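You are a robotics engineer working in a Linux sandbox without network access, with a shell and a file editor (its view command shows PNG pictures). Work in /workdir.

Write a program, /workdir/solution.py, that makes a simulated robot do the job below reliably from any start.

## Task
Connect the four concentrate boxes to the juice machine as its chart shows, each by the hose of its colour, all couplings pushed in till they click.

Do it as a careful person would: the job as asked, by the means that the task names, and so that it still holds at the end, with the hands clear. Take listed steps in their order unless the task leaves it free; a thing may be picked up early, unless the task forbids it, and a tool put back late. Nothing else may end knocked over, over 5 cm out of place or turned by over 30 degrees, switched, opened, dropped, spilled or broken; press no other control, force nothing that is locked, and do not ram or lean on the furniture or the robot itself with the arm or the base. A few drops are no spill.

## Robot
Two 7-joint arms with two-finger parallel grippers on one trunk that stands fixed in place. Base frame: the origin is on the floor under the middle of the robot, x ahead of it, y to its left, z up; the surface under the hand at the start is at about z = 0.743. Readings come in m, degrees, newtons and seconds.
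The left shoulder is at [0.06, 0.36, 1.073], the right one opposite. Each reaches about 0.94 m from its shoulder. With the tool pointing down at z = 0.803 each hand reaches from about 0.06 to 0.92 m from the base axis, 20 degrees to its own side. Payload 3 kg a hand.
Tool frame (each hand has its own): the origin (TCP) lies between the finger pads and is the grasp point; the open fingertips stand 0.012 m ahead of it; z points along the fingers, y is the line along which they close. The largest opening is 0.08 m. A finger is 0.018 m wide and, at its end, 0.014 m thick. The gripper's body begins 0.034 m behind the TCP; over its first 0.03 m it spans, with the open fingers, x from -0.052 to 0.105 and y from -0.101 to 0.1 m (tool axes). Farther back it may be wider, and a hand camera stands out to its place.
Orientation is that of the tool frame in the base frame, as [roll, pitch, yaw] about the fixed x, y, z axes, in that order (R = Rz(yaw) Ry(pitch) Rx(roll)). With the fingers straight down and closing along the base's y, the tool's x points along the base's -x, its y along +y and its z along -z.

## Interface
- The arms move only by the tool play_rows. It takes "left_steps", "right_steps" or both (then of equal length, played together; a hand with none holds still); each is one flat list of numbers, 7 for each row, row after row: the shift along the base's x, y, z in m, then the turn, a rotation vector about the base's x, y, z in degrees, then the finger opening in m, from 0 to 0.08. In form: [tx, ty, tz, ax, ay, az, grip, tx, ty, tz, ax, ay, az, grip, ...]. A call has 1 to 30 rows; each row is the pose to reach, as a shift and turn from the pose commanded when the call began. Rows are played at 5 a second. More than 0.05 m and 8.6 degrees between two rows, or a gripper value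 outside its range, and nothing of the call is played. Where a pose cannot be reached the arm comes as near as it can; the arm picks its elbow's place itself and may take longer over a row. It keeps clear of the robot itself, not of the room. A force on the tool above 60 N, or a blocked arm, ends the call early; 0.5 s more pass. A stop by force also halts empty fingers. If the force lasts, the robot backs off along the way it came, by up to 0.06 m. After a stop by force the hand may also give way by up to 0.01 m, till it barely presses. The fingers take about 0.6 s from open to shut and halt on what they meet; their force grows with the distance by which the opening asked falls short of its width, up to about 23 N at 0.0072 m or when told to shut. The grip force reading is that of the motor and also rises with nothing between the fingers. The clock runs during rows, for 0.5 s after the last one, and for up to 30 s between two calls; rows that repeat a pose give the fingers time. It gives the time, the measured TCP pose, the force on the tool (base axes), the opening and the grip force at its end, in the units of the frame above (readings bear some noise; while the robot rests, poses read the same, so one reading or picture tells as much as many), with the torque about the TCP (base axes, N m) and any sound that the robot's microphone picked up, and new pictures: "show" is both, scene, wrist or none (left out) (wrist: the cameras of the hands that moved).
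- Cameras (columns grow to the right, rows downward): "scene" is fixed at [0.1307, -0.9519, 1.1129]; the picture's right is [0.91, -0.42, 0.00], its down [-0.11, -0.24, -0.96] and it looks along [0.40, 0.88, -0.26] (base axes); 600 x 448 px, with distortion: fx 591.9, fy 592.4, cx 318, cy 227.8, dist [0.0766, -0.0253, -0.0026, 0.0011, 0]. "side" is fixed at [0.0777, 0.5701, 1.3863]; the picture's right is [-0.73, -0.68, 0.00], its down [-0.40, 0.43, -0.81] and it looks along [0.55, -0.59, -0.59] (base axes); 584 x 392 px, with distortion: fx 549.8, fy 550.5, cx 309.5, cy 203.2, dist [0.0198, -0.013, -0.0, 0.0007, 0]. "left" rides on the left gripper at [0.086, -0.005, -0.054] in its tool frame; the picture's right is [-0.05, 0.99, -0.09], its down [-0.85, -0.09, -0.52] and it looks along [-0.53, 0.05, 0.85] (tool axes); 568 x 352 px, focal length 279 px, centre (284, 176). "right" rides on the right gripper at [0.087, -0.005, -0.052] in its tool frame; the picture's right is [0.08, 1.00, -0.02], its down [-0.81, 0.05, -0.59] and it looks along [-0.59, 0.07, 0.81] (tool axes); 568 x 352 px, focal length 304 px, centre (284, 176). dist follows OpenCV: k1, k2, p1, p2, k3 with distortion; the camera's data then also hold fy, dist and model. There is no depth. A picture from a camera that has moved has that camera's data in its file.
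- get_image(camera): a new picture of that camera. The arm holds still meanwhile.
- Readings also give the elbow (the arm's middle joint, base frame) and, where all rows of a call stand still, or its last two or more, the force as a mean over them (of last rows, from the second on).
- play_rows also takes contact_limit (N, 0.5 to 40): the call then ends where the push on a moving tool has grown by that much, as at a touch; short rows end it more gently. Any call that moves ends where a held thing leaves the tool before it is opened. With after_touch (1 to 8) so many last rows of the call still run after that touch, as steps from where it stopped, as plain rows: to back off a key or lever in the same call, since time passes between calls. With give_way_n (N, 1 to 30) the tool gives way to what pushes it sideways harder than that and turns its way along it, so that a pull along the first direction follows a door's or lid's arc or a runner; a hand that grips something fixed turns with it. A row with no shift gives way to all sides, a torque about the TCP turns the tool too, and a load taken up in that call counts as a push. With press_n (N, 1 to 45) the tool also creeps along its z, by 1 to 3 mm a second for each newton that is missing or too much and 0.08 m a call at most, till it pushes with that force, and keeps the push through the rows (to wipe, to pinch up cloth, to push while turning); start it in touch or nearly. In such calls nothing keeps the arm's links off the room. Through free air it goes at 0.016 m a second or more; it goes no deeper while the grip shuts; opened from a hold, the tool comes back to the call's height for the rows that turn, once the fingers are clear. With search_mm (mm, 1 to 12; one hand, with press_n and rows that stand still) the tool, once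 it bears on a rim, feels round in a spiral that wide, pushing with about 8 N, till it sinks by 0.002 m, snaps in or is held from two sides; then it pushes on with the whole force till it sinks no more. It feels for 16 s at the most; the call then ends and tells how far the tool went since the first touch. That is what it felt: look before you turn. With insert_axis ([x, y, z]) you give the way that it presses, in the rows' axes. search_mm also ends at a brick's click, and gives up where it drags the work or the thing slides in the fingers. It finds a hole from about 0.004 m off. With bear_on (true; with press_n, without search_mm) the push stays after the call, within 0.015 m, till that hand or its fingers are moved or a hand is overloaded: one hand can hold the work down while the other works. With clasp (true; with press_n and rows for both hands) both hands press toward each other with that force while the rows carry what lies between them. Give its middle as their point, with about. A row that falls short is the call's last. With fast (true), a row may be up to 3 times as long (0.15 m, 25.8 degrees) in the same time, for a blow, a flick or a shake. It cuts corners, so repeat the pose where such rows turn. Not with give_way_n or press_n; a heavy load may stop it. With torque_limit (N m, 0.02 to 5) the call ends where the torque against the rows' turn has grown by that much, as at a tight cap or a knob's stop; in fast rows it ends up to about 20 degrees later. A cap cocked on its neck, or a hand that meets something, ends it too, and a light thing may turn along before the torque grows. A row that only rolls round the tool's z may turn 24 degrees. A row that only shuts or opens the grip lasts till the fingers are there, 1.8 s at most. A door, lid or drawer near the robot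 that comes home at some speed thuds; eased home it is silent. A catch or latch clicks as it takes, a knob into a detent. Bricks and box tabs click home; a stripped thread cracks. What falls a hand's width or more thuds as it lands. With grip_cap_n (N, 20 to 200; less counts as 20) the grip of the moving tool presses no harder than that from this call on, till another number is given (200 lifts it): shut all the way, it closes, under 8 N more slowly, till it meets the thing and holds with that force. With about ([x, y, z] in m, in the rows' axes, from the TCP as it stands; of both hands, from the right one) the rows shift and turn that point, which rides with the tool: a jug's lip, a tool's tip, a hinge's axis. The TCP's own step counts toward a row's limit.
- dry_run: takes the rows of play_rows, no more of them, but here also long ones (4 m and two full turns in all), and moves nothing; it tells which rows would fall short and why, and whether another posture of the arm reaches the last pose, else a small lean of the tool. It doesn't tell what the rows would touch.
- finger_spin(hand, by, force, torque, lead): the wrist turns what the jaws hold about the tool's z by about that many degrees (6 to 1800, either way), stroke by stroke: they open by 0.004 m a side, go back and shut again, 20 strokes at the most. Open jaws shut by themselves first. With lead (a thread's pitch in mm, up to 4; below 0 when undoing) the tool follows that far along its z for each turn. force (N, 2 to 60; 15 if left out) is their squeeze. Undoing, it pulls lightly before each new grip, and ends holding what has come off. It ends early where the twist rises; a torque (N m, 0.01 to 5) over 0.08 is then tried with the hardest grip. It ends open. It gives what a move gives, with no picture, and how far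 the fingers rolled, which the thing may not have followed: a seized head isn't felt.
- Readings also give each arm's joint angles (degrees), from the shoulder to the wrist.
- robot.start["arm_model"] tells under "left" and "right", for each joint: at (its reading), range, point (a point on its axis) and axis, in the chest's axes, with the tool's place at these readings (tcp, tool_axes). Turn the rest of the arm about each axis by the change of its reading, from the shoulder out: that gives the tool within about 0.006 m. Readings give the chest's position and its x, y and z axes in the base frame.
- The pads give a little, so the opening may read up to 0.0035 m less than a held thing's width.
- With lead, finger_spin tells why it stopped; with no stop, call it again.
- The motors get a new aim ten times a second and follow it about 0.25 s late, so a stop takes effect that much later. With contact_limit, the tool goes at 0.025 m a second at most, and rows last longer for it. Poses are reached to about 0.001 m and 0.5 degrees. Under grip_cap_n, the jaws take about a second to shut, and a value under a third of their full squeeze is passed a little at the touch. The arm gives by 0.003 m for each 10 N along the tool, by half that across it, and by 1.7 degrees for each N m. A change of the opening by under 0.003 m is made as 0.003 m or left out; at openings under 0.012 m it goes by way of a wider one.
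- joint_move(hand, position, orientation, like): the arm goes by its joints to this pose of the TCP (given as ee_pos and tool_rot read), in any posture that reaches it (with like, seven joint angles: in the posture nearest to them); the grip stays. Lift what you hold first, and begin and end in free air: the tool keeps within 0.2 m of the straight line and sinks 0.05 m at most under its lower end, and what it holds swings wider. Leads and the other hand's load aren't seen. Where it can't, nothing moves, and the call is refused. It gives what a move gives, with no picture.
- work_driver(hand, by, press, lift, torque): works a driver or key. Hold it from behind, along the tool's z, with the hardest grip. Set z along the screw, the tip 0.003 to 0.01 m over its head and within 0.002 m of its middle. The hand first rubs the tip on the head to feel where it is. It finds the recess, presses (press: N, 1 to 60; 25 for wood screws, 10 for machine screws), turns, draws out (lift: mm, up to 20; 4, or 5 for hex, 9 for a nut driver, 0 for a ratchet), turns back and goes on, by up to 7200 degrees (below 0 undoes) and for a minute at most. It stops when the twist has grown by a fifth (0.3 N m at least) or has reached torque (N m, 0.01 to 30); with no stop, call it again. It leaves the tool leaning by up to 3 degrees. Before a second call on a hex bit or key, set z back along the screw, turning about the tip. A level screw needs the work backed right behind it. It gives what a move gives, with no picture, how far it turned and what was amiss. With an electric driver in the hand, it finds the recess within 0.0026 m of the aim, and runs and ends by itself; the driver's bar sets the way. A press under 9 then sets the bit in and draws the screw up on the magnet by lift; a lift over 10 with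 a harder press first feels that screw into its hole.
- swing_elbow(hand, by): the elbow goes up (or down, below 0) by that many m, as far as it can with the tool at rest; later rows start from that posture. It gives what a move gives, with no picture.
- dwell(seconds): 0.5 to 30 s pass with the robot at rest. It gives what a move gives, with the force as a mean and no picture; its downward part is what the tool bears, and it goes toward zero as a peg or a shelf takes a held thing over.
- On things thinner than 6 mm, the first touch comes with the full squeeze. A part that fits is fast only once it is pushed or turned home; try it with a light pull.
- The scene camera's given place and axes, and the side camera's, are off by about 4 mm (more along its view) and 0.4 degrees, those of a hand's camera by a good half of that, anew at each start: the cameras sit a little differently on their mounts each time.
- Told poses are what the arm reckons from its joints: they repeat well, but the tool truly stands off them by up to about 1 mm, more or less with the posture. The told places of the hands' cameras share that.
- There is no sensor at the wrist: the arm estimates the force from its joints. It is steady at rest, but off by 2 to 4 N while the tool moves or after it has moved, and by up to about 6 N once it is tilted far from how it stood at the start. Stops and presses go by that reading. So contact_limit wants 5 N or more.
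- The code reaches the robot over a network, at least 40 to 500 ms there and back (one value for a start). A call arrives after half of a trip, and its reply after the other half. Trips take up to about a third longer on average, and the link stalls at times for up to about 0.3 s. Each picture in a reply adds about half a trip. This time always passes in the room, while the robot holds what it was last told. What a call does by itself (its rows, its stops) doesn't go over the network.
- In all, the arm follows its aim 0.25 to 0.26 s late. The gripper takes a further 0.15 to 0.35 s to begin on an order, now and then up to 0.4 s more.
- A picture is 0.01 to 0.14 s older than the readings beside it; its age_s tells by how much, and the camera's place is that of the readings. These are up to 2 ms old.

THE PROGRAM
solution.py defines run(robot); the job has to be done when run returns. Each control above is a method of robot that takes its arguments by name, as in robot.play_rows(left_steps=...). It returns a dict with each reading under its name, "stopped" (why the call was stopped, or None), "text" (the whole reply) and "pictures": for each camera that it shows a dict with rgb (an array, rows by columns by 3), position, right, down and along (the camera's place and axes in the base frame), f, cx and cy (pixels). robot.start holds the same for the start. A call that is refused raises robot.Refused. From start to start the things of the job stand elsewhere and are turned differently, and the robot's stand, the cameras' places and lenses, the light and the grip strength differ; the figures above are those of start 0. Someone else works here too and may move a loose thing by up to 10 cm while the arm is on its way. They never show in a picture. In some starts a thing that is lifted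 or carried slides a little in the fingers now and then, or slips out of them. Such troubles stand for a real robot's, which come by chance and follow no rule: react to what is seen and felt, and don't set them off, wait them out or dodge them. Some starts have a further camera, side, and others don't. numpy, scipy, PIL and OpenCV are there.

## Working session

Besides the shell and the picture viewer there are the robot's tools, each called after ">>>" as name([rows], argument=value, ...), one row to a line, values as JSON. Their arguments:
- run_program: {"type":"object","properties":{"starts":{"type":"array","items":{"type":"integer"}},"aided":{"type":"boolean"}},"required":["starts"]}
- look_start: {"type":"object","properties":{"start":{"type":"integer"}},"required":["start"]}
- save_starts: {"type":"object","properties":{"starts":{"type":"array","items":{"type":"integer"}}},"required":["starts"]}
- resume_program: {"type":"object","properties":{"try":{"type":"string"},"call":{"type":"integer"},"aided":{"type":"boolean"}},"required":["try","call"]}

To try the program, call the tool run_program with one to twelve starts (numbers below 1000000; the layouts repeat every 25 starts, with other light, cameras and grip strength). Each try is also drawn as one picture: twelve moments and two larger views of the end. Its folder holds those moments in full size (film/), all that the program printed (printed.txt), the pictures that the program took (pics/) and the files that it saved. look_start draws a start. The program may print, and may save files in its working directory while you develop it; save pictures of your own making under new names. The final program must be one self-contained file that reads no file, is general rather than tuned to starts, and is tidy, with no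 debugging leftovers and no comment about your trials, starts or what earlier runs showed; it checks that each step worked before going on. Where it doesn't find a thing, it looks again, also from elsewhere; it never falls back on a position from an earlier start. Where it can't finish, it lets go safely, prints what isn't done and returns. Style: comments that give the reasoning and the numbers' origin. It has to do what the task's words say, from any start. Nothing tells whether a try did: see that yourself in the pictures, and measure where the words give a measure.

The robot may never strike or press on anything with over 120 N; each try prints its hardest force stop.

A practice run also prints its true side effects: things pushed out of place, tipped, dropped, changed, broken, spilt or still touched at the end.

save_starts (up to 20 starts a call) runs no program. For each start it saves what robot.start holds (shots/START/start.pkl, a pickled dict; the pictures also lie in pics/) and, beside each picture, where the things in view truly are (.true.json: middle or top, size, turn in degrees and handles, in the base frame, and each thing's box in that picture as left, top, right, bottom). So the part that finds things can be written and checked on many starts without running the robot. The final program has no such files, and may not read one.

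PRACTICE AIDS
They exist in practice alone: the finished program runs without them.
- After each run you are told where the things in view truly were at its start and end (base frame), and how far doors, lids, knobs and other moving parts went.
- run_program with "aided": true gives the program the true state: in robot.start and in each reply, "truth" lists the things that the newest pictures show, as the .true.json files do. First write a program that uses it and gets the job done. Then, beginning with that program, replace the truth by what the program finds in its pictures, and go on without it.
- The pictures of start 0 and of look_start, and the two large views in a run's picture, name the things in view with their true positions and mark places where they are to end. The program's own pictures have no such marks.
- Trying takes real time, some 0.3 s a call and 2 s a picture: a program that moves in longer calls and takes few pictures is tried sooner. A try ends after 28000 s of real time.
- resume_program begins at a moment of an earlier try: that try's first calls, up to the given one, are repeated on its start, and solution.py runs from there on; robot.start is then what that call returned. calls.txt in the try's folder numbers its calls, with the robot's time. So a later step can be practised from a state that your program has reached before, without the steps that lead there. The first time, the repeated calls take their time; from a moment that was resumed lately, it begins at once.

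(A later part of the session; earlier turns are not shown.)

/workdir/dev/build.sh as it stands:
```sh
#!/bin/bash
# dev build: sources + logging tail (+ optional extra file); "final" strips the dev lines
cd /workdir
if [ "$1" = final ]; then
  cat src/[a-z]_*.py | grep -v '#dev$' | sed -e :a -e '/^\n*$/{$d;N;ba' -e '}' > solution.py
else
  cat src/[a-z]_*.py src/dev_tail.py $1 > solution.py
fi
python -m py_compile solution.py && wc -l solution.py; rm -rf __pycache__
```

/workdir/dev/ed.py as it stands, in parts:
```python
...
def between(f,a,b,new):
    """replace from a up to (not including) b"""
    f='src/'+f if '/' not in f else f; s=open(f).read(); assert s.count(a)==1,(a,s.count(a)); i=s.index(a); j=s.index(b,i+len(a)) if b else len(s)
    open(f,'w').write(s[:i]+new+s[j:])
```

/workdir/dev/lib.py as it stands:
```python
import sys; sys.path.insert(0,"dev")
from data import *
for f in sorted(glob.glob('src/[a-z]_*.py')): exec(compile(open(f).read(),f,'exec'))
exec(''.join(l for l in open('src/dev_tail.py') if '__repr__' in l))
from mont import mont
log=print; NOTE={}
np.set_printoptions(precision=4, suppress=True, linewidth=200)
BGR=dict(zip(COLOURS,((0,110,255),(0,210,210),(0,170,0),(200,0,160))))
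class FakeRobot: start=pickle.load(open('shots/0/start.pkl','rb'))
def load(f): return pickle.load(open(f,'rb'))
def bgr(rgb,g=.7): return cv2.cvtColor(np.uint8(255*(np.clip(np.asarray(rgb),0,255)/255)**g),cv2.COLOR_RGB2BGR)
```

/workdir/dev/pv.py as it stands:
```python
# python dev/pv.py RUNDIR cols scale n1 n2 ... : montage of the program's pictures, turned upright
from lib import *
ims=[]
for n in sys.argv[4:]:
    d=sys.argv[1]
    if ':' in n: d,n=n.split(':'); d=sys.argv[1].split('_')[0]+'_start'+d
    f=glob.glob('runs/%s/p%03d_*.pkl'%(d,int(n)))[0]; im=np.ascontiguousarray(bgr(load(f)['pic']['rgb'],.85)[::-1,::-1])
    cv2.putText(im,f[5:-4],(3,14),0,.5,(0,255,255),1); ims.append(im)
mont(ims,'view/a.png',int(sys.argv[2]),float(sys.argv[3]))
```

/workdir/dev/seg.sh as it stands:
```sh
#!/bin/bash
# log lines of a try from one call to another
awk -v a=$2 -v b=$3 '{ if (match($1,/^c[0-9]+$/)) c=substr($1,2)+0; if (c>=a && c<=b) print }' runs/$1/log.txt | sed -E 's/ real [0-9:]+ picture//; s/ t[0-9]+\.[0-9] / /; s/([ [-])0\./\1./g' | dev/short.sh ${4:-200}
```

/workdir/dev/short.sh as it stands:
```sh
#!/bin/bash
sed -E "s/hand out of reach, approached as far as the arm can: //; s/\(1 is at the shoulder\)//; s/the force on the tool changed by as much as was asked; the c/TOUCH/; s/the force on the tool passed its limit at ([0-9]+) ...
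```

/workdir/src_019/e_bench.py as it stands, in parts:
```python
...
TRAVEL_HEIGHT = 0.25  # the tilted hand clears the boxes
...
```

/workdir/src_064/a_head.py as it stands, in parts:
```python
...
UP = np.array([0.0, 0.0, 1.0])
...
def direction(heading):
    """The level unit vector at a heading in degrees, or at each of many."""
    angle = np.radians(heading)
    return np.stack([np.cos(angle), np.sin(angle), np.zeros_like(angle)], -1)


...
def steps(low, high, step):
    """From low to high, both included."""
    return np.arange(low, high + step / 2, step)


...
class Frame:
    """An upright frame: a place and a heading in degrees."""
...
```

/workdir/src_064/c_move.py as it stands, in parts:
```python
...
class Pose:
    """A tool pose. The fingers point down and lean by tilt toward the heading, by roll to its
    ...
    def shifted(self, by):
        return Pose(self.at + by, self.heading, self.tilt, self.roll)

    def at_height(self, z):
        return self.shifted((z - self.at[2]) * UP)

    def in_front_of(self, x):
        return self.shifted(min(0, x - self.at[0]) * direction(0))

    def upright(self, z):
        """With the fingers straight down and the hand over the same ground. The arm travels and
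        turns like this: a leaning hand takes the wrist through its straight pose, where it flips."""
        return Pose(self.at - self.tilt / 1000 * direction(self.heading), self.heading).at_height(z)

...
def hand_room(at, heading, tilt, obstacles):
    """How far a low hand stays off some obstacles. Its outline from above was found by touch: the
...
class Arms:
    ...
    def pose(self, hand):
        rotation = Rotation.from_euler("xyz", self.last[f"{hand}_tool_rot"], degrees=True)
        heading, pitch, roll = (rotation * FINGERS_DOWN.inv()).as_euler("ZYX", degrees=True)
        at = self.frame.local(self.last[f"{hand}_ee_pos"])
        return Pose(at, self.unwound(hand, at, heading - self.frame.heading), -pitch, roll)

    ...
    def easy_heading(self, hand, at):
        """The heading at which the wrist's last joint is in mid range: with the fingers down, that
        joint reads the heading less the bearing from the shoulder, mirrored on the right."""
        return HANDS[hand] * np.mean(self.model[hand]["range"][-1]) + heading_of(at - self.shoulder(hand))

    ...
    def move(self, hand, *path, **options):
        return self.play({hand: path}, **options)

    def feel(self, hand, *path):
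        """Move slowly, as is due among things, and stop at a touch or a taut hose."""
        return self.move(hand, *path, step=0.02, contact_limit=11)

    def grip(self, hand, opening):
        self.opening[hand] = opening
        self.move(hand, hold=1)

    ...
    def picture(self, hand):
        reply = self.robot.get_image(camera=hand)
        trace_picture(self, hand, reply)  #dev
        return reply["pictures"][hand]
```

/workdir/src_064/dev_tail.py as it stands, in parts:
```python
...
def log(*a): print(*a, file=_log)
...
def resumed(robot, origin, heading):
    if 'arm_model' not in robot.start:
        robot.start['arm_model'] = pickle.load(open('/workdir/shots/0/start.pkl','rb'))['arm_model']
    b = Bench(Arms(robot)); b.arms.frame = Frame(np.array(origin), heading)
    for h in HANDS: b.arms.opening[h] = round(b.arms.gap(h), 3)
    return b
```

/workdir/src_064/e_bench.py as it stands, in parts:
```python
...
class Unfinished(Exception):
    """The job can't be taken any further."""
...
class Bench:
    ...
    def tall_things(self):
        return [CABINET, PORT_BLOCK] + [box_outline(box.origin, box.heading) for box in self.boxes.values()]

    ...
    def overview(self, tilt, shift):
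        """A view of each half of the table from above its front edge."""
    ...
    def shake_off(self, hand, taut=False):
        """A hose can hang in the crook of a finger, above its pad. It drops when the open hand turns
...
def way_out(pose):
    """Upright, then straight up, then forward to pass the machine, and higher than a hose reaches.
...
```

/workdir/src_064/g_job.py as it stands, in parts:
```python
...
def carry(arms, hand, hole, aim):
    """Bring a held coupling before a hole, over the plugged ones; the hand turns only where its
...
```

View /workdir/runs/064_start2022/film.png

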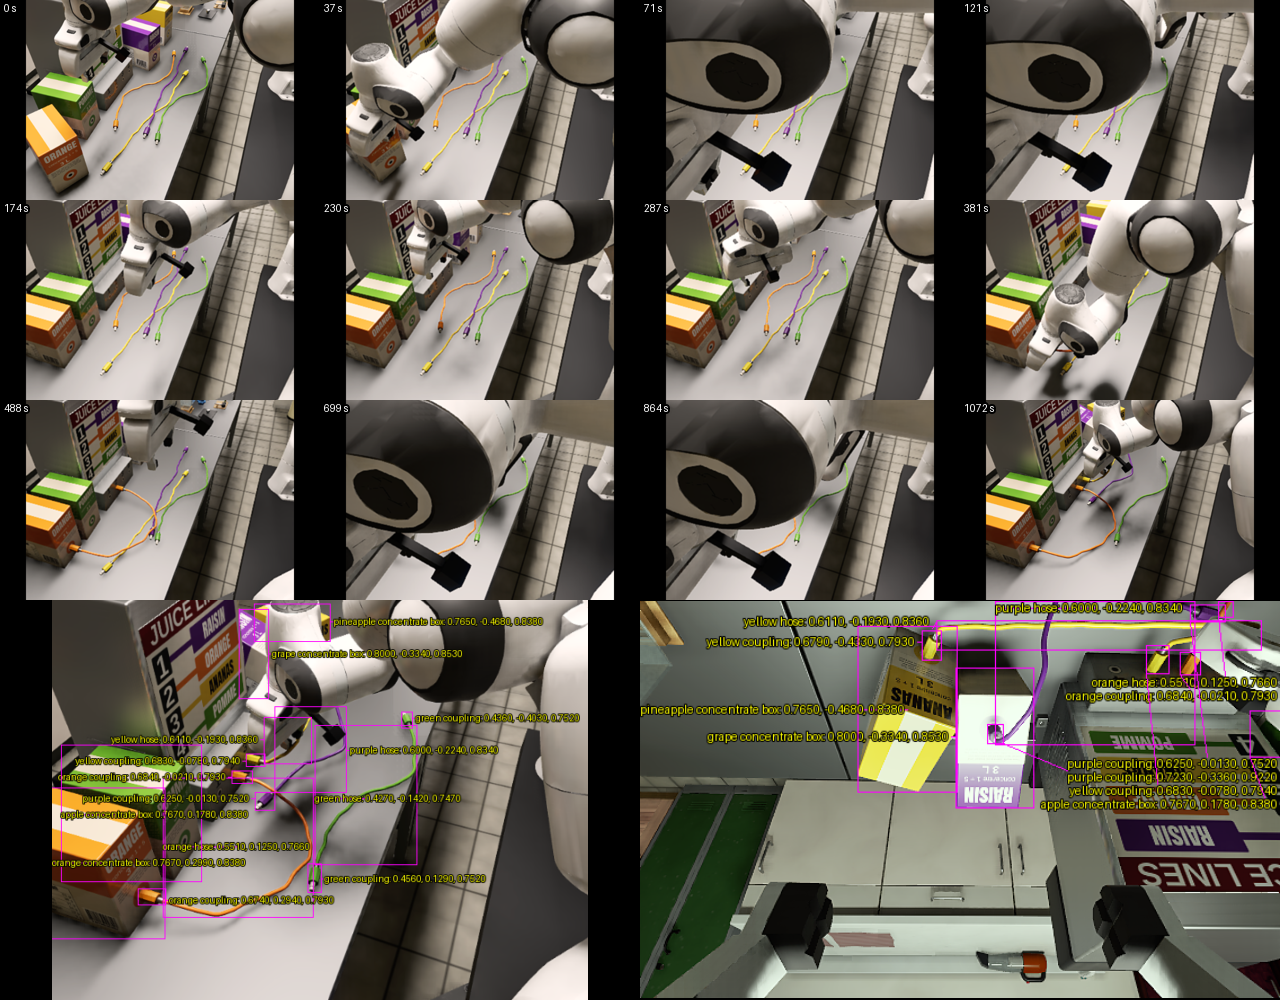

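```bash
cd /workdir && dev/seg.sh 064_start2022 294 340 190
```

```text
 c294 l [-.2814 .2764 .4375] 0 -7 0 F [-1.3,-1.8,2.6] g .0799 J -13 -3 85 28 
 c294 r [-.2813 -.2654 .4367] 0 -7 -0 F [.5,.9,-.4] g .0801 J -16 -7 86 12 
 c295 p054_left
 c296 p055_right
 filled .97* .92* 1.00* 1.00* .00 .00 .03 .77*
couplings purple ['0.82 -.010 .102 75','0.51 -.028 -.258 -15','0.50 -.032 .010 -90']
couplings green ['0.92 -.272 -.344 -60','0.88 -.240 .182 105','0.51 -.296 -.312 120']
 hold 3.05 + 14.30 at 24 skew 0 of 52
 hold 4.38 + 5.80 at 22 skew -40 of 52
NEXT purple/machine right (-.119 -.066 .0132 h-8 t5) -> (-.269 -.166 .0132 h82 t5)
 c297 r [-.1233 -.0658 .2501] -8 -0 0 F [.1,.8,.5] g .0801 J -8 1 51 30 
 c297 l [-.2821 .6056 .4562] 0 -0 -0 F [-1.0,1.3,1.4] g .0799 J -38 -24 87 -3 
 c298 p056_right
closer purple/machine ['0.92 -.010 .107 84']
 hold 3.05 + 9.35 at 24 skew 0 of 52
 hold 4.42 + 5.51 at 22 skew -40 of 52
GRIP right (-.116 -.065 .0132 h-5 t5) -> (-.281 -.205 .0132 h95 t5)
 c299 r [-.1213 -.0641 .2507] -6 0 0 F [1.1,-.4,1.3] g .0519 J -7 1 51 28 
 c299 l [-.2825 .6067 .4564] 0 0 0 F [-.8,.9,1.0] g .0799 J -38 -24 87 -3 
 c300 r [-.117 -.0644 .038 ] -6 5 0 F [-.1,-.2,.0] g .0519 J -7 4 20 27 {cl11} 
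 c301 r [-.1162 -.0641 .0131] -5 5 0 F [-.1,.7,.4] g .0519 J -6 5 18 26 {cl7} 
 c302 r [-.116 -.0641 .0131] -5 5 0 F [-.5,.9,.7] g .0053 J -6 5 17 26 
 c303 r [-.1627 -.1028 .1331] 22 0 -0 F [.4,.0,.5] g .0053 J -4 1 32 0 {cl11} TOUCH 
 c304 r [-.1228 -.0638 .1334] -6 -0 0 F [.5,-1.6,.0] g .0053 J -6 4 37 26 {cl11} 
 c305 r [-.1151 -.0646 .0391] -5 5 0 F [2.8,-1.9,4.0] g .0055 J -6 3 20 27 {cl11} 
 c306 r [-.1164 -.0642 .0158] -6 5 0 F [1.8,-1.0,5.6] g .0055 J -6 3 17 28 {cl7} 
 c307 r [-.1162 -.0647 .0162] -6 5 0 F [1.3,-2.0,1.7] g .0526 J -6 3 17 27 
 c308 r [-.1223 -.064 .128 ] -6 -0 0 F [.2,.3,-.9] g .0524 J -6 3 36 27 {cl11} 
 c309 r [-.1218 -.0638 .1299] -18 -0 -0 F [.5,.6,-.7] g .0801 J -6 4 36 39 {cl11} 
 c310 r [-.1219 -.0636 .1299] -5 -0 -0 F [-.6,1.0,-1.8] g .0801 J -4 2 36 27 {cl11} 
 c311 r [-.1217 -.0642 .3097] -6 -0 -0 F [.5,.5,-1.4] g .0801 J -4 0 60 28 {cl7} 
 c312 l [-.2815 .2761 .4371] -0 -7 -0 F [-.6,.2,2.3] g .0799 J -12 -3 85 27 
 c312 r [-.2809 -.2651 .4369] -0 -7 0 F [.2,.0,.6] g .0801 J -14 -6 86 11 
 c313 p057_left
 c314 p058_right
 filled 1.00* .98* 1.00* .99* .00 .00 .00 .59*
couplings purple ['0.83 -.072 .034 75','0.51 -.020 -.252 -30','0.51 -.086 -.028 -105']
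couplings green ['0.92 -.272 -.344 -60','0.88 -.240 .180 105','0.50 -.296 -.312 120']
 rake 7.25 left (-.071 -.075 .0148 h0 t12) rake -> (-.191 -.075 .0148 h0 t12)
NEXT purple/machine left (-.071 -.075 .0148 h0 t12) rake -> (-.191 -.075 .0148 h0 t12)
 c315 l [-.0832 -.075 .2507] 0 -0 0 F [-1.5,.4,.6] g .0799 J -4 3 69 41 
 c315 r [-.3112 -.4925 .4567] 0 -0 0 F [.1,1.1,.5] g .0801 J -32 -19 85 -11 
 c316 p059_left
closer purple/machine ['0.83 -.075 .037 81']
 rake 6.97 left (-.077 -.085 .0159 h-15 t25) rake -> (-.187 -.085 .0159 h-15 t25)
GRIP left (-.077 -.085 .0159 h-15 t25) rake -> (-.187 -.085 .0159 h-15 t25)
 c317 l [-.101 -.0794 .2492] -15 0 0 F [-3.0,.4,3.1] g .0 J -1 0 66 28 
 c317 r [-.3111 -.4925 .4567] -0 -0 0 F [-.3,1.0,-.1] g .0801 J -32 -19 85 -11 
 c318 l [-.0773 -.0852 .0413] -15 25 0 F [.4,1.9,1.8] g .0 J -13 -9 16 42 {cl11} 
 c319 l [-.0775 -.0849 .0162] -15 25 -0 F [1.9,.6,3.7] g .0 J -14 -9 13 42 {cl7} 
 c320 l [-.0775 -.0849 .0164] -15 25 -0 F [1.9,.7,3.7] g .0 J -14 -9 13 42 
 c321 l [-.1218 -.0859 .0165] -15 25 -0 F [2.3,-1.9,2.1] g .0 J -17 -9 10 46 {cl7} TOUCH 
 c322 l [-.1019 -.0847 .0151] -15 25 -0 F [-2.2,.1,2.0] g .0 J -15 -9 11 45 {cl11} 
 c323 l [-.1019 -.0849 .0154] -15 25 -0 F [-2.1,.2,2.0] g .0 J -15 -9 11 45 
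 c324 l [-.1201 -.0762 .0851] -15 1 0 F [4.7,1.0,.2] g .0 J 0 0 46 30 {cl11} TOUCH 
 c325 l [-.1169 -.0745 .0933] -15 1 0 F [2.5,1.1,-1.7] g .0 J 0 0 46 29 {cl7} TOUCH 
NOTE hooked
 c326 l [-.1191 -.0726 .0929] -15 0 0 F [7.6,-.2,-3.4] g .0 J 0 0 47 29 {cl11} TOUCH 
 c327 l [-.1141 -.0712 .1025] -16 1 -0 F [6.2,-2.0,-3.6] g .0 J 0 0 48 28 {cl9} TOUCH 
NOTE hooked
 c328 l [-.1185 -.0684 .0978] -16 0 -0 F [8.5,-1.9,-3.8] g .0 J 0 0 47 28 {cl11} TOUCH 
 c329 l [-.1146 -.0668 .1049] -16 0 -0 F [7.2,-2.3,-5.1] g .0 J 0 0 48 27 {cl11} TOUCH 
NOTE hooked
 c330 l [-.1188 -.0648 .0986] -16 0 -0 F [6.8,-1.0,-3.5] g .0 J 0 0 47 27 {cl11} TOUCH 
 c331 l [-.1148 -.0641 .105 ] -16 0 -0 F [7.9,-3.2,-5.3] g .0 J 0 0 47 27 {cl11} TOUCH 
NOTE hooked
 c332 l [-.119 -.0625 .0997] -16 0 -0 F [6.5,-3.1,-4.1] g .0 J 0 0 47 27 {cl11} TOUCH 
 c333 l [-.1156 -.0614 .1056] -16 0 -0 F [7.8,-1.7,-5.3] g .0 J 0 0 47 27 {cl11} TOUCH 
 c334 l [-.1157 -.0258 .122 ] -15 1 -1 F [9.5,-6.0,-10.5] g .0097 J 0 0 44 25 OVER73 
 c334 r [-.3045 -.447 .4525] -0 -1 0 F [.1,-.1,.0] g .0801 J -27 -16 85 -6 OVER73 
 untwist right [-27.7 -16.8]
 c335 r [-.2805 -.2651 .4362] -0 -7 -0 F [.7,.8,1.0] g .0801 J 0 0 86 4 
 c336 p060_left
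 c337 p061_right
 filled .00* .00* .00* .00* .00 .00 .00 .61*
NOTE unseen {orange/box,yellow/box,yellow/machine,orange/machine}
couplings orange ['0.57 .110 .048 105','0.54 .056 .046 90','0.51 -.172 .086 135']
couplings green ['0.91 -.270 -.344 -60','0.53 -.296 -.312 120','0.48 -.228 .040 90']
couplings purple ['0.72 -.070 .036 75','0.53 -.086 -.006 90','0.49 -.020 -.244 -30']
couplings yellow ['0.61 .024 -.030 45','0.55 .098 -.390 -180','0.52 -.058 -.250 105']
 c338 l [-.1151 -.0211 .1276] -16 3 -4 F [7.4,-7.4,-2.7] g .0277 J 1 2 39 23 OVER71 
 c338 r [-.2769 -.2659 .4433] -0 -3 -0 F [.5,-.5,1.5] g .0801 J 0 0 83 4 OVER71 
 untwist right [-.5 -.1]
 c339 r [-.2617 -.265 .4745] -0 17 0 F [1.7,.5,-.6] g .0801 J 0 -1 65 5 
 c340 p062_left
```

```bash
cd /workdir && python dev/pv.py runs/064_start2022 2 1 54 55 57 59 60 61 || python dev/pv.py 064_start2022 2 1 54 55 57 59 60 61; cat dev/top.py | head -30
```

```text
# python dev/top.py RUNDIR first last [cols] : rectified overviews before each step, with the grips
from lib import *
import re,os
d='runs/'+sys.argv[1]; L=open(d+'/log.txt').read().split('\n'); pics=[]; st=[]
for l in L:
    m=re.search(r'picture (p\d+_\w+)',l)
    if m: pics.append(m[1])
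    if l.startswith('NEXT'): st.append([pics[-2:],l])
    if l.startswith('GRIP'): st[-1][1]=' '.join(st[-1][1].split()[:2])+l[4:]
st.append([pics[-2:],'NEXT end'])
S=float(os.environ.get('S',.0028)); ims=[]
xs,ys=-steps(-.03,.42,S),-steps(-.6,.6,S); G=grid(xs,ys,.008); px=lambda x,y:(int((.6-y)/S),int((.03-x)/S))
for n,(ps,l) in list(enumerate(st))[int(sys.argv[2]):int(sys.argv[3])+1]:
    P=[load(f'{d}/{p}.pkl') for p in ps]; fr=Frame(*P[0]['note']['machine']); V=[View(p['pic'],fr,p['note']['casts'][q[5:]]) for p,q in zip(P,ps)]
    im=np.ascontiguousarray(bgr(np.where((G[...,1]>0)[...,None],V[0].read(G),V[1].read(G)),.85))
    q=[tuple(map(float,m)) for m in re.findall(r'\((\S+) (\S+) \S+ h',l)]
    if q: cv2.circle(im,px(*q[0]),6,(0,0,255),1)
    if len(q)>1: cv2.arrowedLine(im,px(*q[0]),px(*q[1]),(0,0,255),1)
    cv2.putText(im,'%d %s'%(n,' '.join(l.split()[1:3])),(3,im.shape[0]-4),0,.42,(0,255,255),1); ims.append(im)
mont(ims,'view/a.png',int(sys.argv[4]) if len(sys.argv)>4 else 3,1)Traceback (most recent call last):
  File "/workdir/dev/pv.py", line 7, in <module>
    f=glob.glob('runs/%s/p%03d_*.pkl'%(d,int(n)))[0]; im=np.ascontiguousarray(bgr(load(f)['pic']['rgb'],.85)[::-1,::-1])
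      ~~~~~~~~~~~~~~~~~~~~~~~~~~~~~~~~~~~~~~~~~~~^^^
IndexError: list index out of range
```

View /workdir/view/a.png

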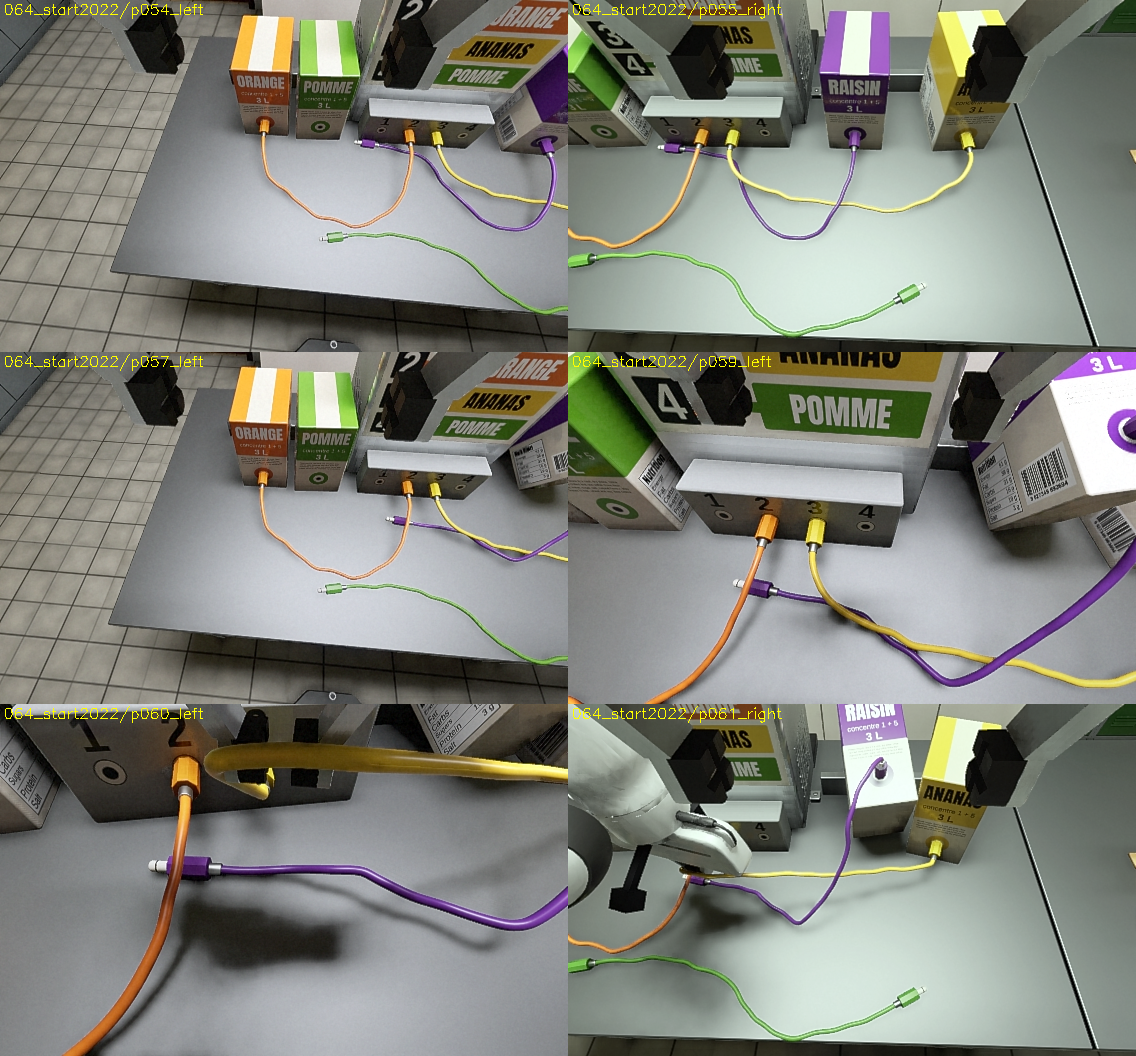

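```bash
cd /workdir && ls -d runs/*_start406 runs/*_start711 runs/*_start720 runs/*_start2007; ls runs/064_start2022 | grep -v pkl; ls runs/064_start2022/film | head -20; cat dev/frame.py; cat dev/x.py; sed -n 318,326p runs/064_start2022/calls.txt | cut -c1-100; grep -c hooked runs/06*/log.txt runs/052*/log.txt | grep -v ':0'
```

```text
runs/025_start406
runs/026_start406
runs/027_start406
runs/028_start406
runs/029_start406
runs/030_start406
runs/034_start406
runs/037_start406
runs/043_start406
runs/044_start406
runs/045_start406
runs/046_start711
runs/046_start720
runs/047_start720
runs/048_start720
runs/049_start406
runs/050_start406
runs/051_start406
runs/052_start711
runs/053_start711
runs/054_start711
runs/055_start711
runs/056_start711
runs/060_start711
runs/062_start2007
runs/063_start2007
calls.txt
film
film.png
log.txt
pics
printed.txt
solution.py
00_0s.png
01_37s.png
02_71s.png
03_121s.png
04_174s.png
05_230s.png
06_287s.png
07_381s.png
08_488s.png
09_699s.png
10_864s.png
11_1072s.png
# python dev/frame.py RUNDIR : appends that try's frame to dev/x.py
import re,sys
L=open(f'/workdir/runs/{sys.argv[1]}/log.txt').read(); m=re.search(r'machine Frame\(origin=array\(\[(.*?)\]\), heading=np.float64\((.*?)\)',L); z=re.search(r'table True \S+ (\S+)',L)
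o=[float(x) for x in m[1].split(',')]; o[2]=float(z[1]) if z else o[2]; open('/workdir/dev/x.py','a').write(f'ORIGIN,HEADING={o},{m[2]}\n')
def state(arms, r):
    return [(t['name'][:8], arms.frame.local(t['centre']).round(4).tolist(), t.get('yaw'), t.get('tilt')) for t in r.get('truth') or [] if t['name'].startswith(('grape', 'purple c'))]
def run(robot):
    b = resumed(robot, ORIGIN, HEADING); arms = b.arms; arms.opening['right'] = 0
    p = arms.pose('right')
    def show():
        print(arms.last['clock'], arms.pose('right'), state(arms, arms.last), [l for l in arms.last['text'].split('\n') if 'heard' in l])
    r = robot.get_image(camera='scene'); print(state(arms, r))
    for k in range(5):
        arms.move('right', p.shifted([.003 * (k + 1), 0, 0]), step=0.0031, contact_limit=7); show()
    arms.move('right', hold=11, press_n=18, search_mm=6, insert_axis=list(direction(0) @ arms.frame.axes)); show()
    robot.get_image(camera='scene')
ORIGIN,HEADING=[0.7374, -0.0346, 0.741],6.0
318 1028.3 s play_rows
319 1030.7 s play_rows
320 1031.4 s play_rows
321 1034.2 s play_rows
322 1035.6 s play_rows
323 1036.3 s play_rows
324 1040.3 s play_rows
325 1041.7 s play_rows
326 1043.0 s play_rows
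runs/060_start711/log.txt:1
runs/062_start2008/log.txt:8
runs/064_start2021/log.txt:1
runs/064_start2022/log.txt:4
runs/052_start701/log.txt:4
runs/052_start711/log.txt:1
runs/052_start713/log.txt:1
runs/052_start718/log.txt:1
runs/052_start810/log.txt:1
```

```bash
cd /workdir && cat > dev/x.py <<'EOF'
def run(robot):
    b = resumed(robot, ORIGIN, HEADING); arms = b.arms; h = 'left'; arms.opening[h] = 0
    arms.picture(h)
    start = Pose(np.array([-.077, -.085, .0159]), -15, 25)
    arms.feel(h, start)
    arms.picture(h)
    arms.feel(h, start.shifted(.03 * UP))
    arms.picture(h)
    arms.feel(h, start.upright(.09))
    arms.picture(h)
EOF
python dev/frame.py 064_start2022; dev/build.sh dev/x.py
```

```text
1757 solution.py
```

>>> resume_program(try="064_start2022", call=321)

```text
start 2022: the program ran to its end; ended at 1041 s after 7 calls; force stops 0; side effects: ju grape box tipped; ju grape box was pushed out of place; picture: runs/065_start2022/film.png
truly, at the start (base frame, m): orange hose middle [0.609, -0.134, 0.747]; orange coupling middle [0.622, 0.128, 0.752], turned -150.0 degrees; orange coupling middle [0.585, -0.398, 0.752], turned -159.0 degrees; green hose middle [0.43, -0.143, 0.747]; green coupling middle [0.455, 0.125, 0.752], turned -158.0 degrees; green coupling middle [0.436, -0.403, 0.752], turned -145.0 degrees; purple hose middle [0.526, -0.17, 0.749]; purple coupling middle [0.503, 0.116, 0.752], turned -84.0 degrees; purple coupling middle [0.541, -0.456, 0.752], turned 114.0 degrees; yellow hose middle [0.516, 0.015, 0.747]; yellow coupling middle [0.559, 0.298, 0.752], turned 150.0 degrees; yellow coupling middle [0.48, -0.268, 0.752], turned 159.0 degrees; apple concentrate box middle [0.767, 0.178,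 0.838], turned -85.0 degrees; orange concentrate box middle [0.698, 0.341, 0.838], turned -117.0 degrees; grape concentrate box middle [0.718, -0.288, 0.838], turned -97.0 degrees; pineapple concentrate box middle [0.738, -0.509, 0.838], turned -92.0 degrees
truly, at the end (base frame, m): orange hose middle [0.551, 0.125, 0.766]; orange coupling middle [0.674, 0.294, 0.793], turned 35.0 degrees; orange coupling middle [0.684, -0.021, 0.793], turned 171.0 degrees; green hose middle [0.427, -0.142, 0.747]; green coupling middle [0.456, 0.129, 0.752], turned -166.0 degrees; green coupling middle [0.436, -0.403, 0.752], turned -150.0 degrees; purple hose middle [0.612, -0.234, 0.83]; purple coupling middle [0.625, -0.013, 0.752], turned -11.0 degrees; purple coupling middle [0.735, -0.351, 0.925], turned -33.0 degrees; yellow hose middle [0.597, -0.299, 0.767]; yellow coupling middle [0.684, -0.079, 0.792], turned 20.0 degrees; yellow coupling middle [0.698, -0.509, 0.793], turned -122.0 degrees; grape concentrate box middle [0.811, -0.339, 0.857], turned -77.0 degrees; apple concentrate box middle [0.767, 0.178, 0.838], turned -85.0 degrees; pineapple concentrate box middle [0.79, -0.501, 0.838], turned -84.0 degrees
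```

```bash
cd /workdir && dev/seg.sh 065_start2022 0 20 150; python dev/pv.py 065_start2022 2 1 1 2 3 4
```

```text
 c1 p001_left
 c2 l [-.0772 -.0842 .0148] -15 25 0 F [.0,.0,.7] g .0 J -14 -8 13 43 {cl11} 
 c3 p002_left
 c4 l [-.077 -.0854 .0458] -15 25 0 F [-1.7,-1.6,-.7] g .0 J -14 -9 15 42 {cl11} 
 c5 p003_left
 c6 l [-.1009 -.0787 .0902] -15 -0 0 F [-2.2,2.0,.3] g .0 J 0 0 51 28 {cl11} 
 c7 p004_left
```

View /workdir/view/a.png

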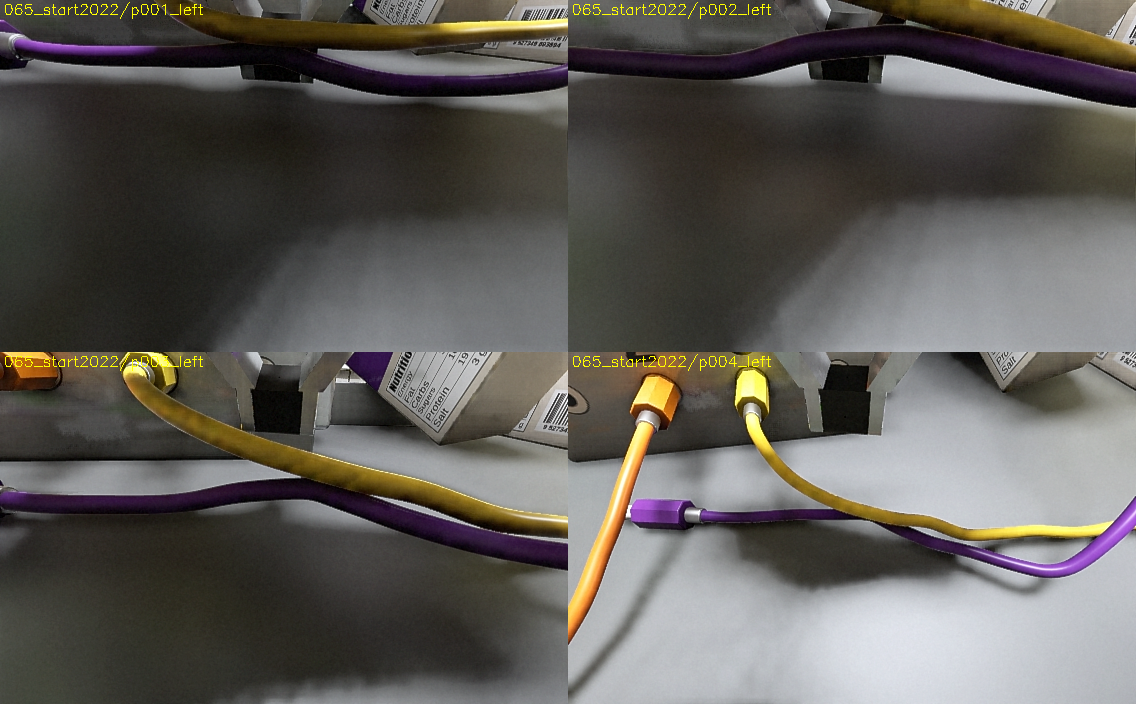

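```bash
cd /workdir && n=$(grep -n -m1 hooked runs/052_start701/log.txt | cut -d: -f1); sed -n "$((n-9)),$((n+16))p" runs/052_start701/log.txt | sed -E 's/ real [0-9:]+ picture//; s/ t[0-9]+\.[0-9] / /; s/([ [-])0\./\1./g' | dev/short.sh 130
cat > dev/x.py <<'EOF'
def run(robot):
    b = resumed(robot, ORIGIN, HEADING); arms = b.arms; h = 'left'; arms.opening[h] = 0
    arms.feel(h, arms.pose(h).shifted([.02, 0, -.001]))
    arms.feel(h, arms.pose(h).upright(.09))
    arms.move(h, *way_out(arms.pose(h)), step=0.02, contact_limit=7)
    arms.picture(h)
    y = arms.pose(h).at[1]
    low = Pose(np.array([-.075, y, .065]), 0, 30)
    arms.feel(h, low)
    arms.picture(h)
    arms.grip(h, .04)
    arms.picture(h)
    arms.feel(h, low.shifted(.06 * UP))
    arms.picture(h)
EOF
python dev/frame.py 064_start2022; dev/build.sh dev/x.py
```

```text
 c417 l [-.3917 .629 .4644] 0 -0 -0 F [-.9,-1.3,3.9] g .0798 J -31 -18 84 -16 
 c418 r [-.1978 -.2513 .0376] -70 5 0 F [-.8,-2.1,1.5] g .0422 J 3 -26 13 100 {cl11} 
 c419 r [-.1981 -.2512 .0141] -70 5 0 F [.1,.6,1.7] g .0422 J 0 -28 10 103 {cl7} 
 c420 r [-.1981 -.2512 .0141] -70 5 0 F [.3,.7,1.7] g .0171 J 0 -28 10 103 ['IN -1 -7']
 c421 r [-.1274 -.1675 .0931] -41 0 -0 F [-1.5,-2.2,-.3] g .0171 J 21 -17 29 69 {cl11} ['IN -2 -6']
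 c422 r [-.1226 -.1709 .0378] -41 5 0 F [-1.7,-.5,-.9] g .0171 J 11 -28 20 78 {cl11} ['IN -1 -6']
 c423 r [-.123 -.1714 .0148] -41 5 -0 F [-1.8,-.6,1.9] g .0171 J 9 -30 18 80 {cl7} ['IN -1 -6']
 c424 r [-.1231 -.1714 .0149] -41 5 -0 F [-1.8,-.5,2.0] g .0422 J 9 -30 18 80 
 c425 r [-.1266 -.1687 .2081] -41 -0 1 F [.3,-4.2,-3.2] g .0422 J 26 -5 42 60 {cl11} TOUCH 
NOTE hooked
 c426 r [-.0859 -.2032 .0261] -41 5 -1 F [-1.2,.8,-1.0] g .0422 J 12 -29 23 75 {cl11} 
 c427 r [-.0895 -.2007 .2319] -42 -1 0 F [-1.2,-3.0,-5.8] g .0422 J 25 -5 48 56 {cl11} TOUCH 
NOTE hooked
 c428 r [-.0905 -.133 .0269] -41 6 -1 F [-1.0,-1.1,-.4] g .0422 J 12 -29 25 82 {cl11} 
 c429 r [-.0945 -.1304 .2385] -41 0 0 F [1.2,-2.9,-3.1] g .0422 J 27 -7 49 64 {cl11} TOUCH 
NOTE hooked
 c430 r [-.1552 -.2077 .0266] -42 5 -0 F [2.3,.2,-.2] g .0422 J 9 -34 15 81 {cl11} 
 c431 r [-.1595 -.2041 .1603] -41 -0 1 F [.4,.4,-.8] g .0422 J 27 -6 33 58 {cl11} TOUCH 
NOTE hooked
 c432 r [-.1609 -.1388 .0246] -41 5 -1 F [-.5,-1.7,.9] g .0422 J 11 -34 18 89 {cl11} 
 c433 r [-.1789 -.1393 .4 ] -42 5 -1 F [-.1,-1.9,1.0] g .0422 J 24 0 67 60 {cl11} 
 c434 r [-.2499 -.1394 .4002] -41 5 -1 F [.0,-2.4,.8] g .0422 J 23 5 68 59 {cl11} 
 c435 l [-.2812 .2761 .4369] 0 -7 0 F [-1.4,-.4,3.4] g .0798 J -4 0 82 17 
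 c435 r [-.2811 -.2643 .4368] 0 -7 0 F [-.4,-.7,.2] g .0802 J 2 1 84 5 
 c436 p077_left
 c437 p078_right
1761 solution.py
```

>>> resume_program(try="064_start2022", call=321)

```text
start 2022: the program ran to its end; ended at 1048 s after 10 calls; force stops 0; side effects: ju grape box tipped; ju grape box was pushed out of place; picture: runs/066_start2022/film.png
truly, at the start (base frame, m): orange hose middle [0.609, -0.134, 0.747]; orange coupling middle [0.622, 0.128, 0.752], turned -150.0 degrees; orange coupling middle [0.585, -0.398, 0.752], turned -159.0 degrees; green hose middle [0.43, -0.143, 0.747]; green coupling middle [0.455, 0.125, 0.752], turned -158.0 degrees; green coupling middle [0.436, -0.403, 0.752], turned -145.0 degrees; purple hose middle [0.526, -0.17, 0.749]; purple coupling middle [0.503, 0.116, 0.752], turned -84.0 degrees; purple coupling middle [0.541, -0.456, 0.752], turned 114.0 degrees; yellow hose middle [0.516, 0.015, 0.747]; yellow coupling middle [0.559, 0.298, 0.752], turned 150.0 degrees; yellow coupling middle [0.48, -0.268, 0.752], turned 159.0 degrees; apple concentrate box middle [0.767, 0.178, 0.838], turned -85.0 degrees; orange concentrate box middle [0.698, 0.341, 0.838], turned -117.0 degrees; grape concentrate box middle [0.718, -0.288, 0.838], turned -97.0 degrees; pineapple concentrate box middle [0.738, -0.509, 0.838], turned -92.0 degrees
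truly, at the end (base frame, m): orange hose middle [0.551, 0.125, 0.766]; orange coupling middle [0.674, 0.294, 0.793], turned 35.0 degrees; orange coupling middle [0.684, -0.021, 0.793], turned 171.0 degrees; green hose middle [0.427, -0.142, 0.747]; green coupling middle [0.456, 0.129, 0.752], turned -166.0 degrees; green coupling middle [0.436, -0.403, 0.752], turned -150.0 degrees; purple hose middle [0.609, -0.233, 0.833]; purple coupling middle [0.625, -0.013, 0.752], turned -11.0 degrees; purple coupling middle [0.735, -0.351, 0.925], turned -33.0 degrees; yellow hose middle [0.597, -0.298, 0.768]; yellow coupling middle [0.684, -0.08, 0.793], turned 129.0 degrees; yellow coupling middle [0.698, -0.509, 0.793], turned -108.0 degrees; grape concentrate box middle [0.811, -0.339, 0.857], turned -77.0 degrees; apple concentrate box middle [0.767, 0.178, 0.838], turned -85.0 degrees; pineapple concentrate box middle [0.79, -0.501, 0.838], turned -84.0 degrees; orange concentrate box middle [0.767, 0.299, 0.838], turned -87.0 degrees
```

```bash
cd /workdir && dev/seg.sh 066_start2022 0 20 150; python dev/pv.py 066_start2022 2 .8 1 2 3 4
```

```text
 c1 l [-.1018 -.0848 .0144] -15 25 -0 F [-2.1,.4,1.6] g .0 J -15 -9 11 45 {cl11} 
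 c2 l [-.1204 -.0766 .0849] -15 1 0 F [3.6,-1.0,-.6] g .0 J 0 0 46 29 {cl11} TOUCH 
 c3 l [-.1185 -.0752 .0926] -15 1 0 F [4.6,2.1,-3.1] g .0 J 0 0 46 29 {cl7} TOUCH 
 c4 p001_left
 c5 l [-.0782 -.0768 .0666] 0 30 -0 F [-.5,-.1,1.5] g .0 J -24 -12 18 63 {cl11} 
 c6 p002_left
 c7 l [-.0782 -.0768 .0665] 0 30 -0 F [-.6,-.4,1.6] g .04 J -24 -12 18 63 
 c8 p003_left
 c9 l [-.0747 -.0754 .1251] 0 30 -0 F [-.2,.7,.2] g .04 J -25 -12 23 61 {cl11} 
 c10 p004_left
```

View /workdir/view/a.png

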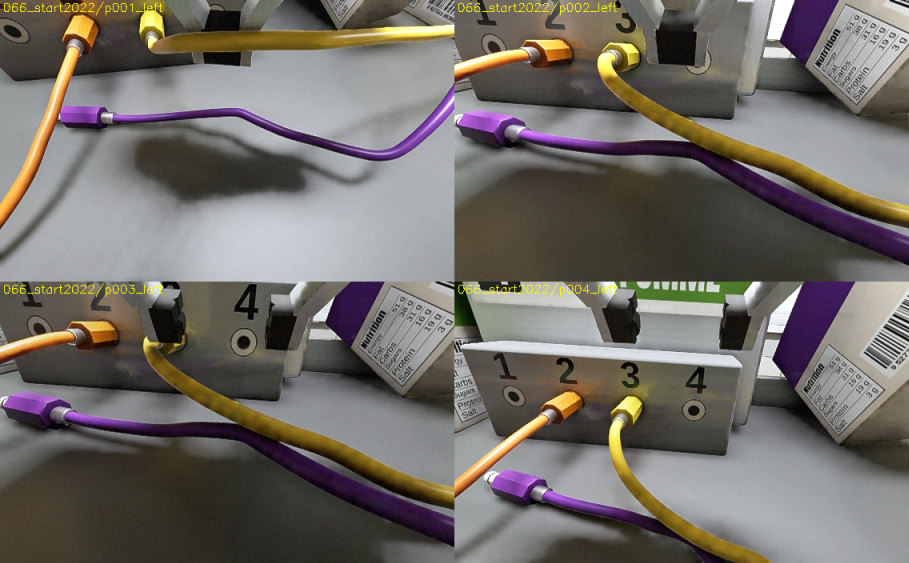

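```bash
cd /workdir && cat > /tmp/e.py <<'EOF'
import sys; sys.path.insert(0,'dev'); from ed import *
between('src/e_bench.py', "    def shake_off(self, hand, taut=False):", "def way_out(pose):",
'''    def shake_off(self, hand):
        """A hose can hang in the crook of a finger, above its pad. It drops when the open hand turns
        to and fro, which is done low and far enough forward to miss everything."""
        arms, here = self.arms, self.arms.pose(hand)
        risen = here.upright(max(here.at[2], 0.09))
        easy = arms.easy_heading(hand, risen.at)
        headings = np.clip(here.heading + np.array([40, -40, 0]), easy - 150, easy + 150)
        spots = risen.in_front_of(-0.1).at_height(0.13).at - np.outer(steps(0, 0.1, 0.005), direction(0))
        room = hand_room(spots[:, None], np.linspace(*headings[:2], 9)[None], 0, self.tall_things()).min(1)
        spot = spots[np.argmax(room > 0.025)]
        if arms.feel(hand, risen, Pose(spot, here.heading)):
            arms.opening[hand] = 0.08
            arms.feel(hand, *(Pose(spot, heading) for heading in headings))

    def slacken(self, hand):
        """A taut hose clings to the edge of a pad. It falls off low down and near the holes."""
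        here = self.arms.pose(hand)
        room = hand_room(here.at, here.heading, here.tilt, self.tall_things())
        nearer = here.shifted(max(room - 0.02, 0) * direction(0))
        self.arms.feel(hand, nearer.in_front_of(-0.075).at_height(0.075))

    def withdraw(self, hand):
        """Take an empty hand up by feel: a plugged hose that has caught on it drags its box from 8 N on."""
        arms = self.arms
        for limit in (7, 9, 11, 11, 11):
            if arms.move(hand, *way_out(arms.pose(hand)), step=0.02, contact_limit=limit):
                return
            if not arms.last["stopped"]:
                break
            log('NOTE hooked')  #dev
            if arms.pose(hand).at[0] < -0.05:  # further back, it would come down on a box
                self.slacken(hand)
                self.shake_off(hand)
        # The wrist can't right itself here; in free air the next overview will see to that.
        high = arms.pose(hand).at_height(0.4)
        arms.feel(hand, high, high.in_front_of(-0.25))
        if arms.last["stopped"] and arms.pose(hand).at[2] < TRAVEL_HEIGHT:
            raise Unfinished(f"the {hand} hand is caught")


''')
between('src/g_job.py', "def rake(arms, grip):", "def carry(",
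'''def rake(arms, grip):
    """Draw the fingertips along, then back off the hose; further, if a plugged one has come taut."""
    back = 0.02 if arms.move(grip.hand, grip.set_down, step=0.02, contact_limit=7) else 0.05
    here = arms.pose(grip.hand)
    behind = here.shifted(np.clip(grip.pose.at - here.at, -back, back))
    arms.feel(grip.hand, behind, behind.shifted(0.03 * UP))


''')
EOF
python /tmp/e.py
cat > dev/x.py <<'EOF'
def run(robot):
    b = resumed(robot, ORIGIN, HEADING); arms = b.arms; h = 'left'; arms.opening[h] = 0
    b.boxes = {c: Frame(np.array(o), a) for c, (o, a) in pickle.load(open('/workdir/runs/064_start2022/p059_left.pkl', 'rb'))['note']['boxes'].items()}
    arms.feel(h, arms.pose(h).shifted([.02, 0, -.001]))
    b.shake_off(h)
    b.withdraw(h)
    for tilt in (-7, 17): b.overview(tilt, np.zeros(3))
EOF
python dev/frame.py 064_start2022; dev/build.sh dev/x.py
python - <<'EOF'
import cv2,glob,numpy as np
ims=[]
for d in ['026_start406','034_start406','037_start406','052_start711']:
    im=cv2.imread(f'/workdir/runs/{d}/film.png')[600:]; im=cv2.resize(im,None,fx=.6,fy=.6,interpolation=cv2.INTER_AREA); cv2.putText(im,d,(3,14),0,.5,(0,0,255),1); ims.append(im)
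cv2.imwrite('/workdir/view/a.png',np.vstack(ims))
EOF
```

```text
1764 solution.py
```

>>> resume_program(try="064_start2022", call=321, aided=true)

```text
start 2022: the program ran to its end; ended at 1065 s after 14 calls; force stops 0; side effects: ju grape box tipped; ju grape box was pushed out of place; picture: runs/067_start2022/film.png
truly, at the start (base frame, m): orange hose middle [0.609, -0.134, 0.747]; orange coupling middle [0.622, 0.128, 0.752], turned -150.0 degrees; orange coupling middle [0.585, -0.398, 0.752], turned -159.0 degrees; green hose middle [0.43, -0.143, 0.747]; green coupling middle [0.455, 0.125, 0.752], turned -158.0 degrees; green coupling middle [0.436, -0.403, 0.752], turned -145.0 degrees; purple hose middle [0.526, -0.17, 0.749]; purple coupling middle [0.503, 0.116, 0.752], turned -84.0 degrees; purple coupling middle [0.541, -0.456, 0.752], turned 114.0 degrees; yellow hose middle [0.516, 0.015, 0.747]; yellow coupling middle [0.559, 0.298, 0.752], turned 150.0 degrees; yellow coupling middle [0.48, -0.268, 0.752], turned 159.0 degrees; apple concentrate box middle [0.767, 0.178, 0.838], turned -85.0 degrees; orange concentrate box middle [0.698, 0.341, 0.838], turned -117.0 degrees; grape concentrate box middle [0.718, -0.288, 0.838], turned -97.0 degrees; pineapple concentrate box middle [0.738, -0.509, 0.838], turned -92.0 degrees
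truly, at the end (base frame, m): orange hose middle [0.551, 0.125, 0.766]; orange coupling middle [0.674, 0.294, 0.793], turned 35.0 degrees; orange coupling middle [0.684, -0.021, 0.793], turned 171.0 degrees; green hose middle [0.427, -0.142, 0.747]; green coupling middle [0.456, 0.129, 0.752], turned -166.0 degrees; green coupling middle [0.436, -0.403, 0.752], turned -150.0 degrees; purple hose middle [0.609, -0.233, 0.833]; purple coupling middle [0.625, -0.013, 0.752], turned -11.0 degrees; purple coupling middle [0.735, -0.351, 0.925], turned -33.0 degrees; yellow hose middle [0.597, -0.298, 0.768]; yellow coupling middle [0.684, -0.08, 0.793], turned 131.0 degrees; yellow coupling middle [0.698, -0.509, 0.793], turned -107.0 degrees
```

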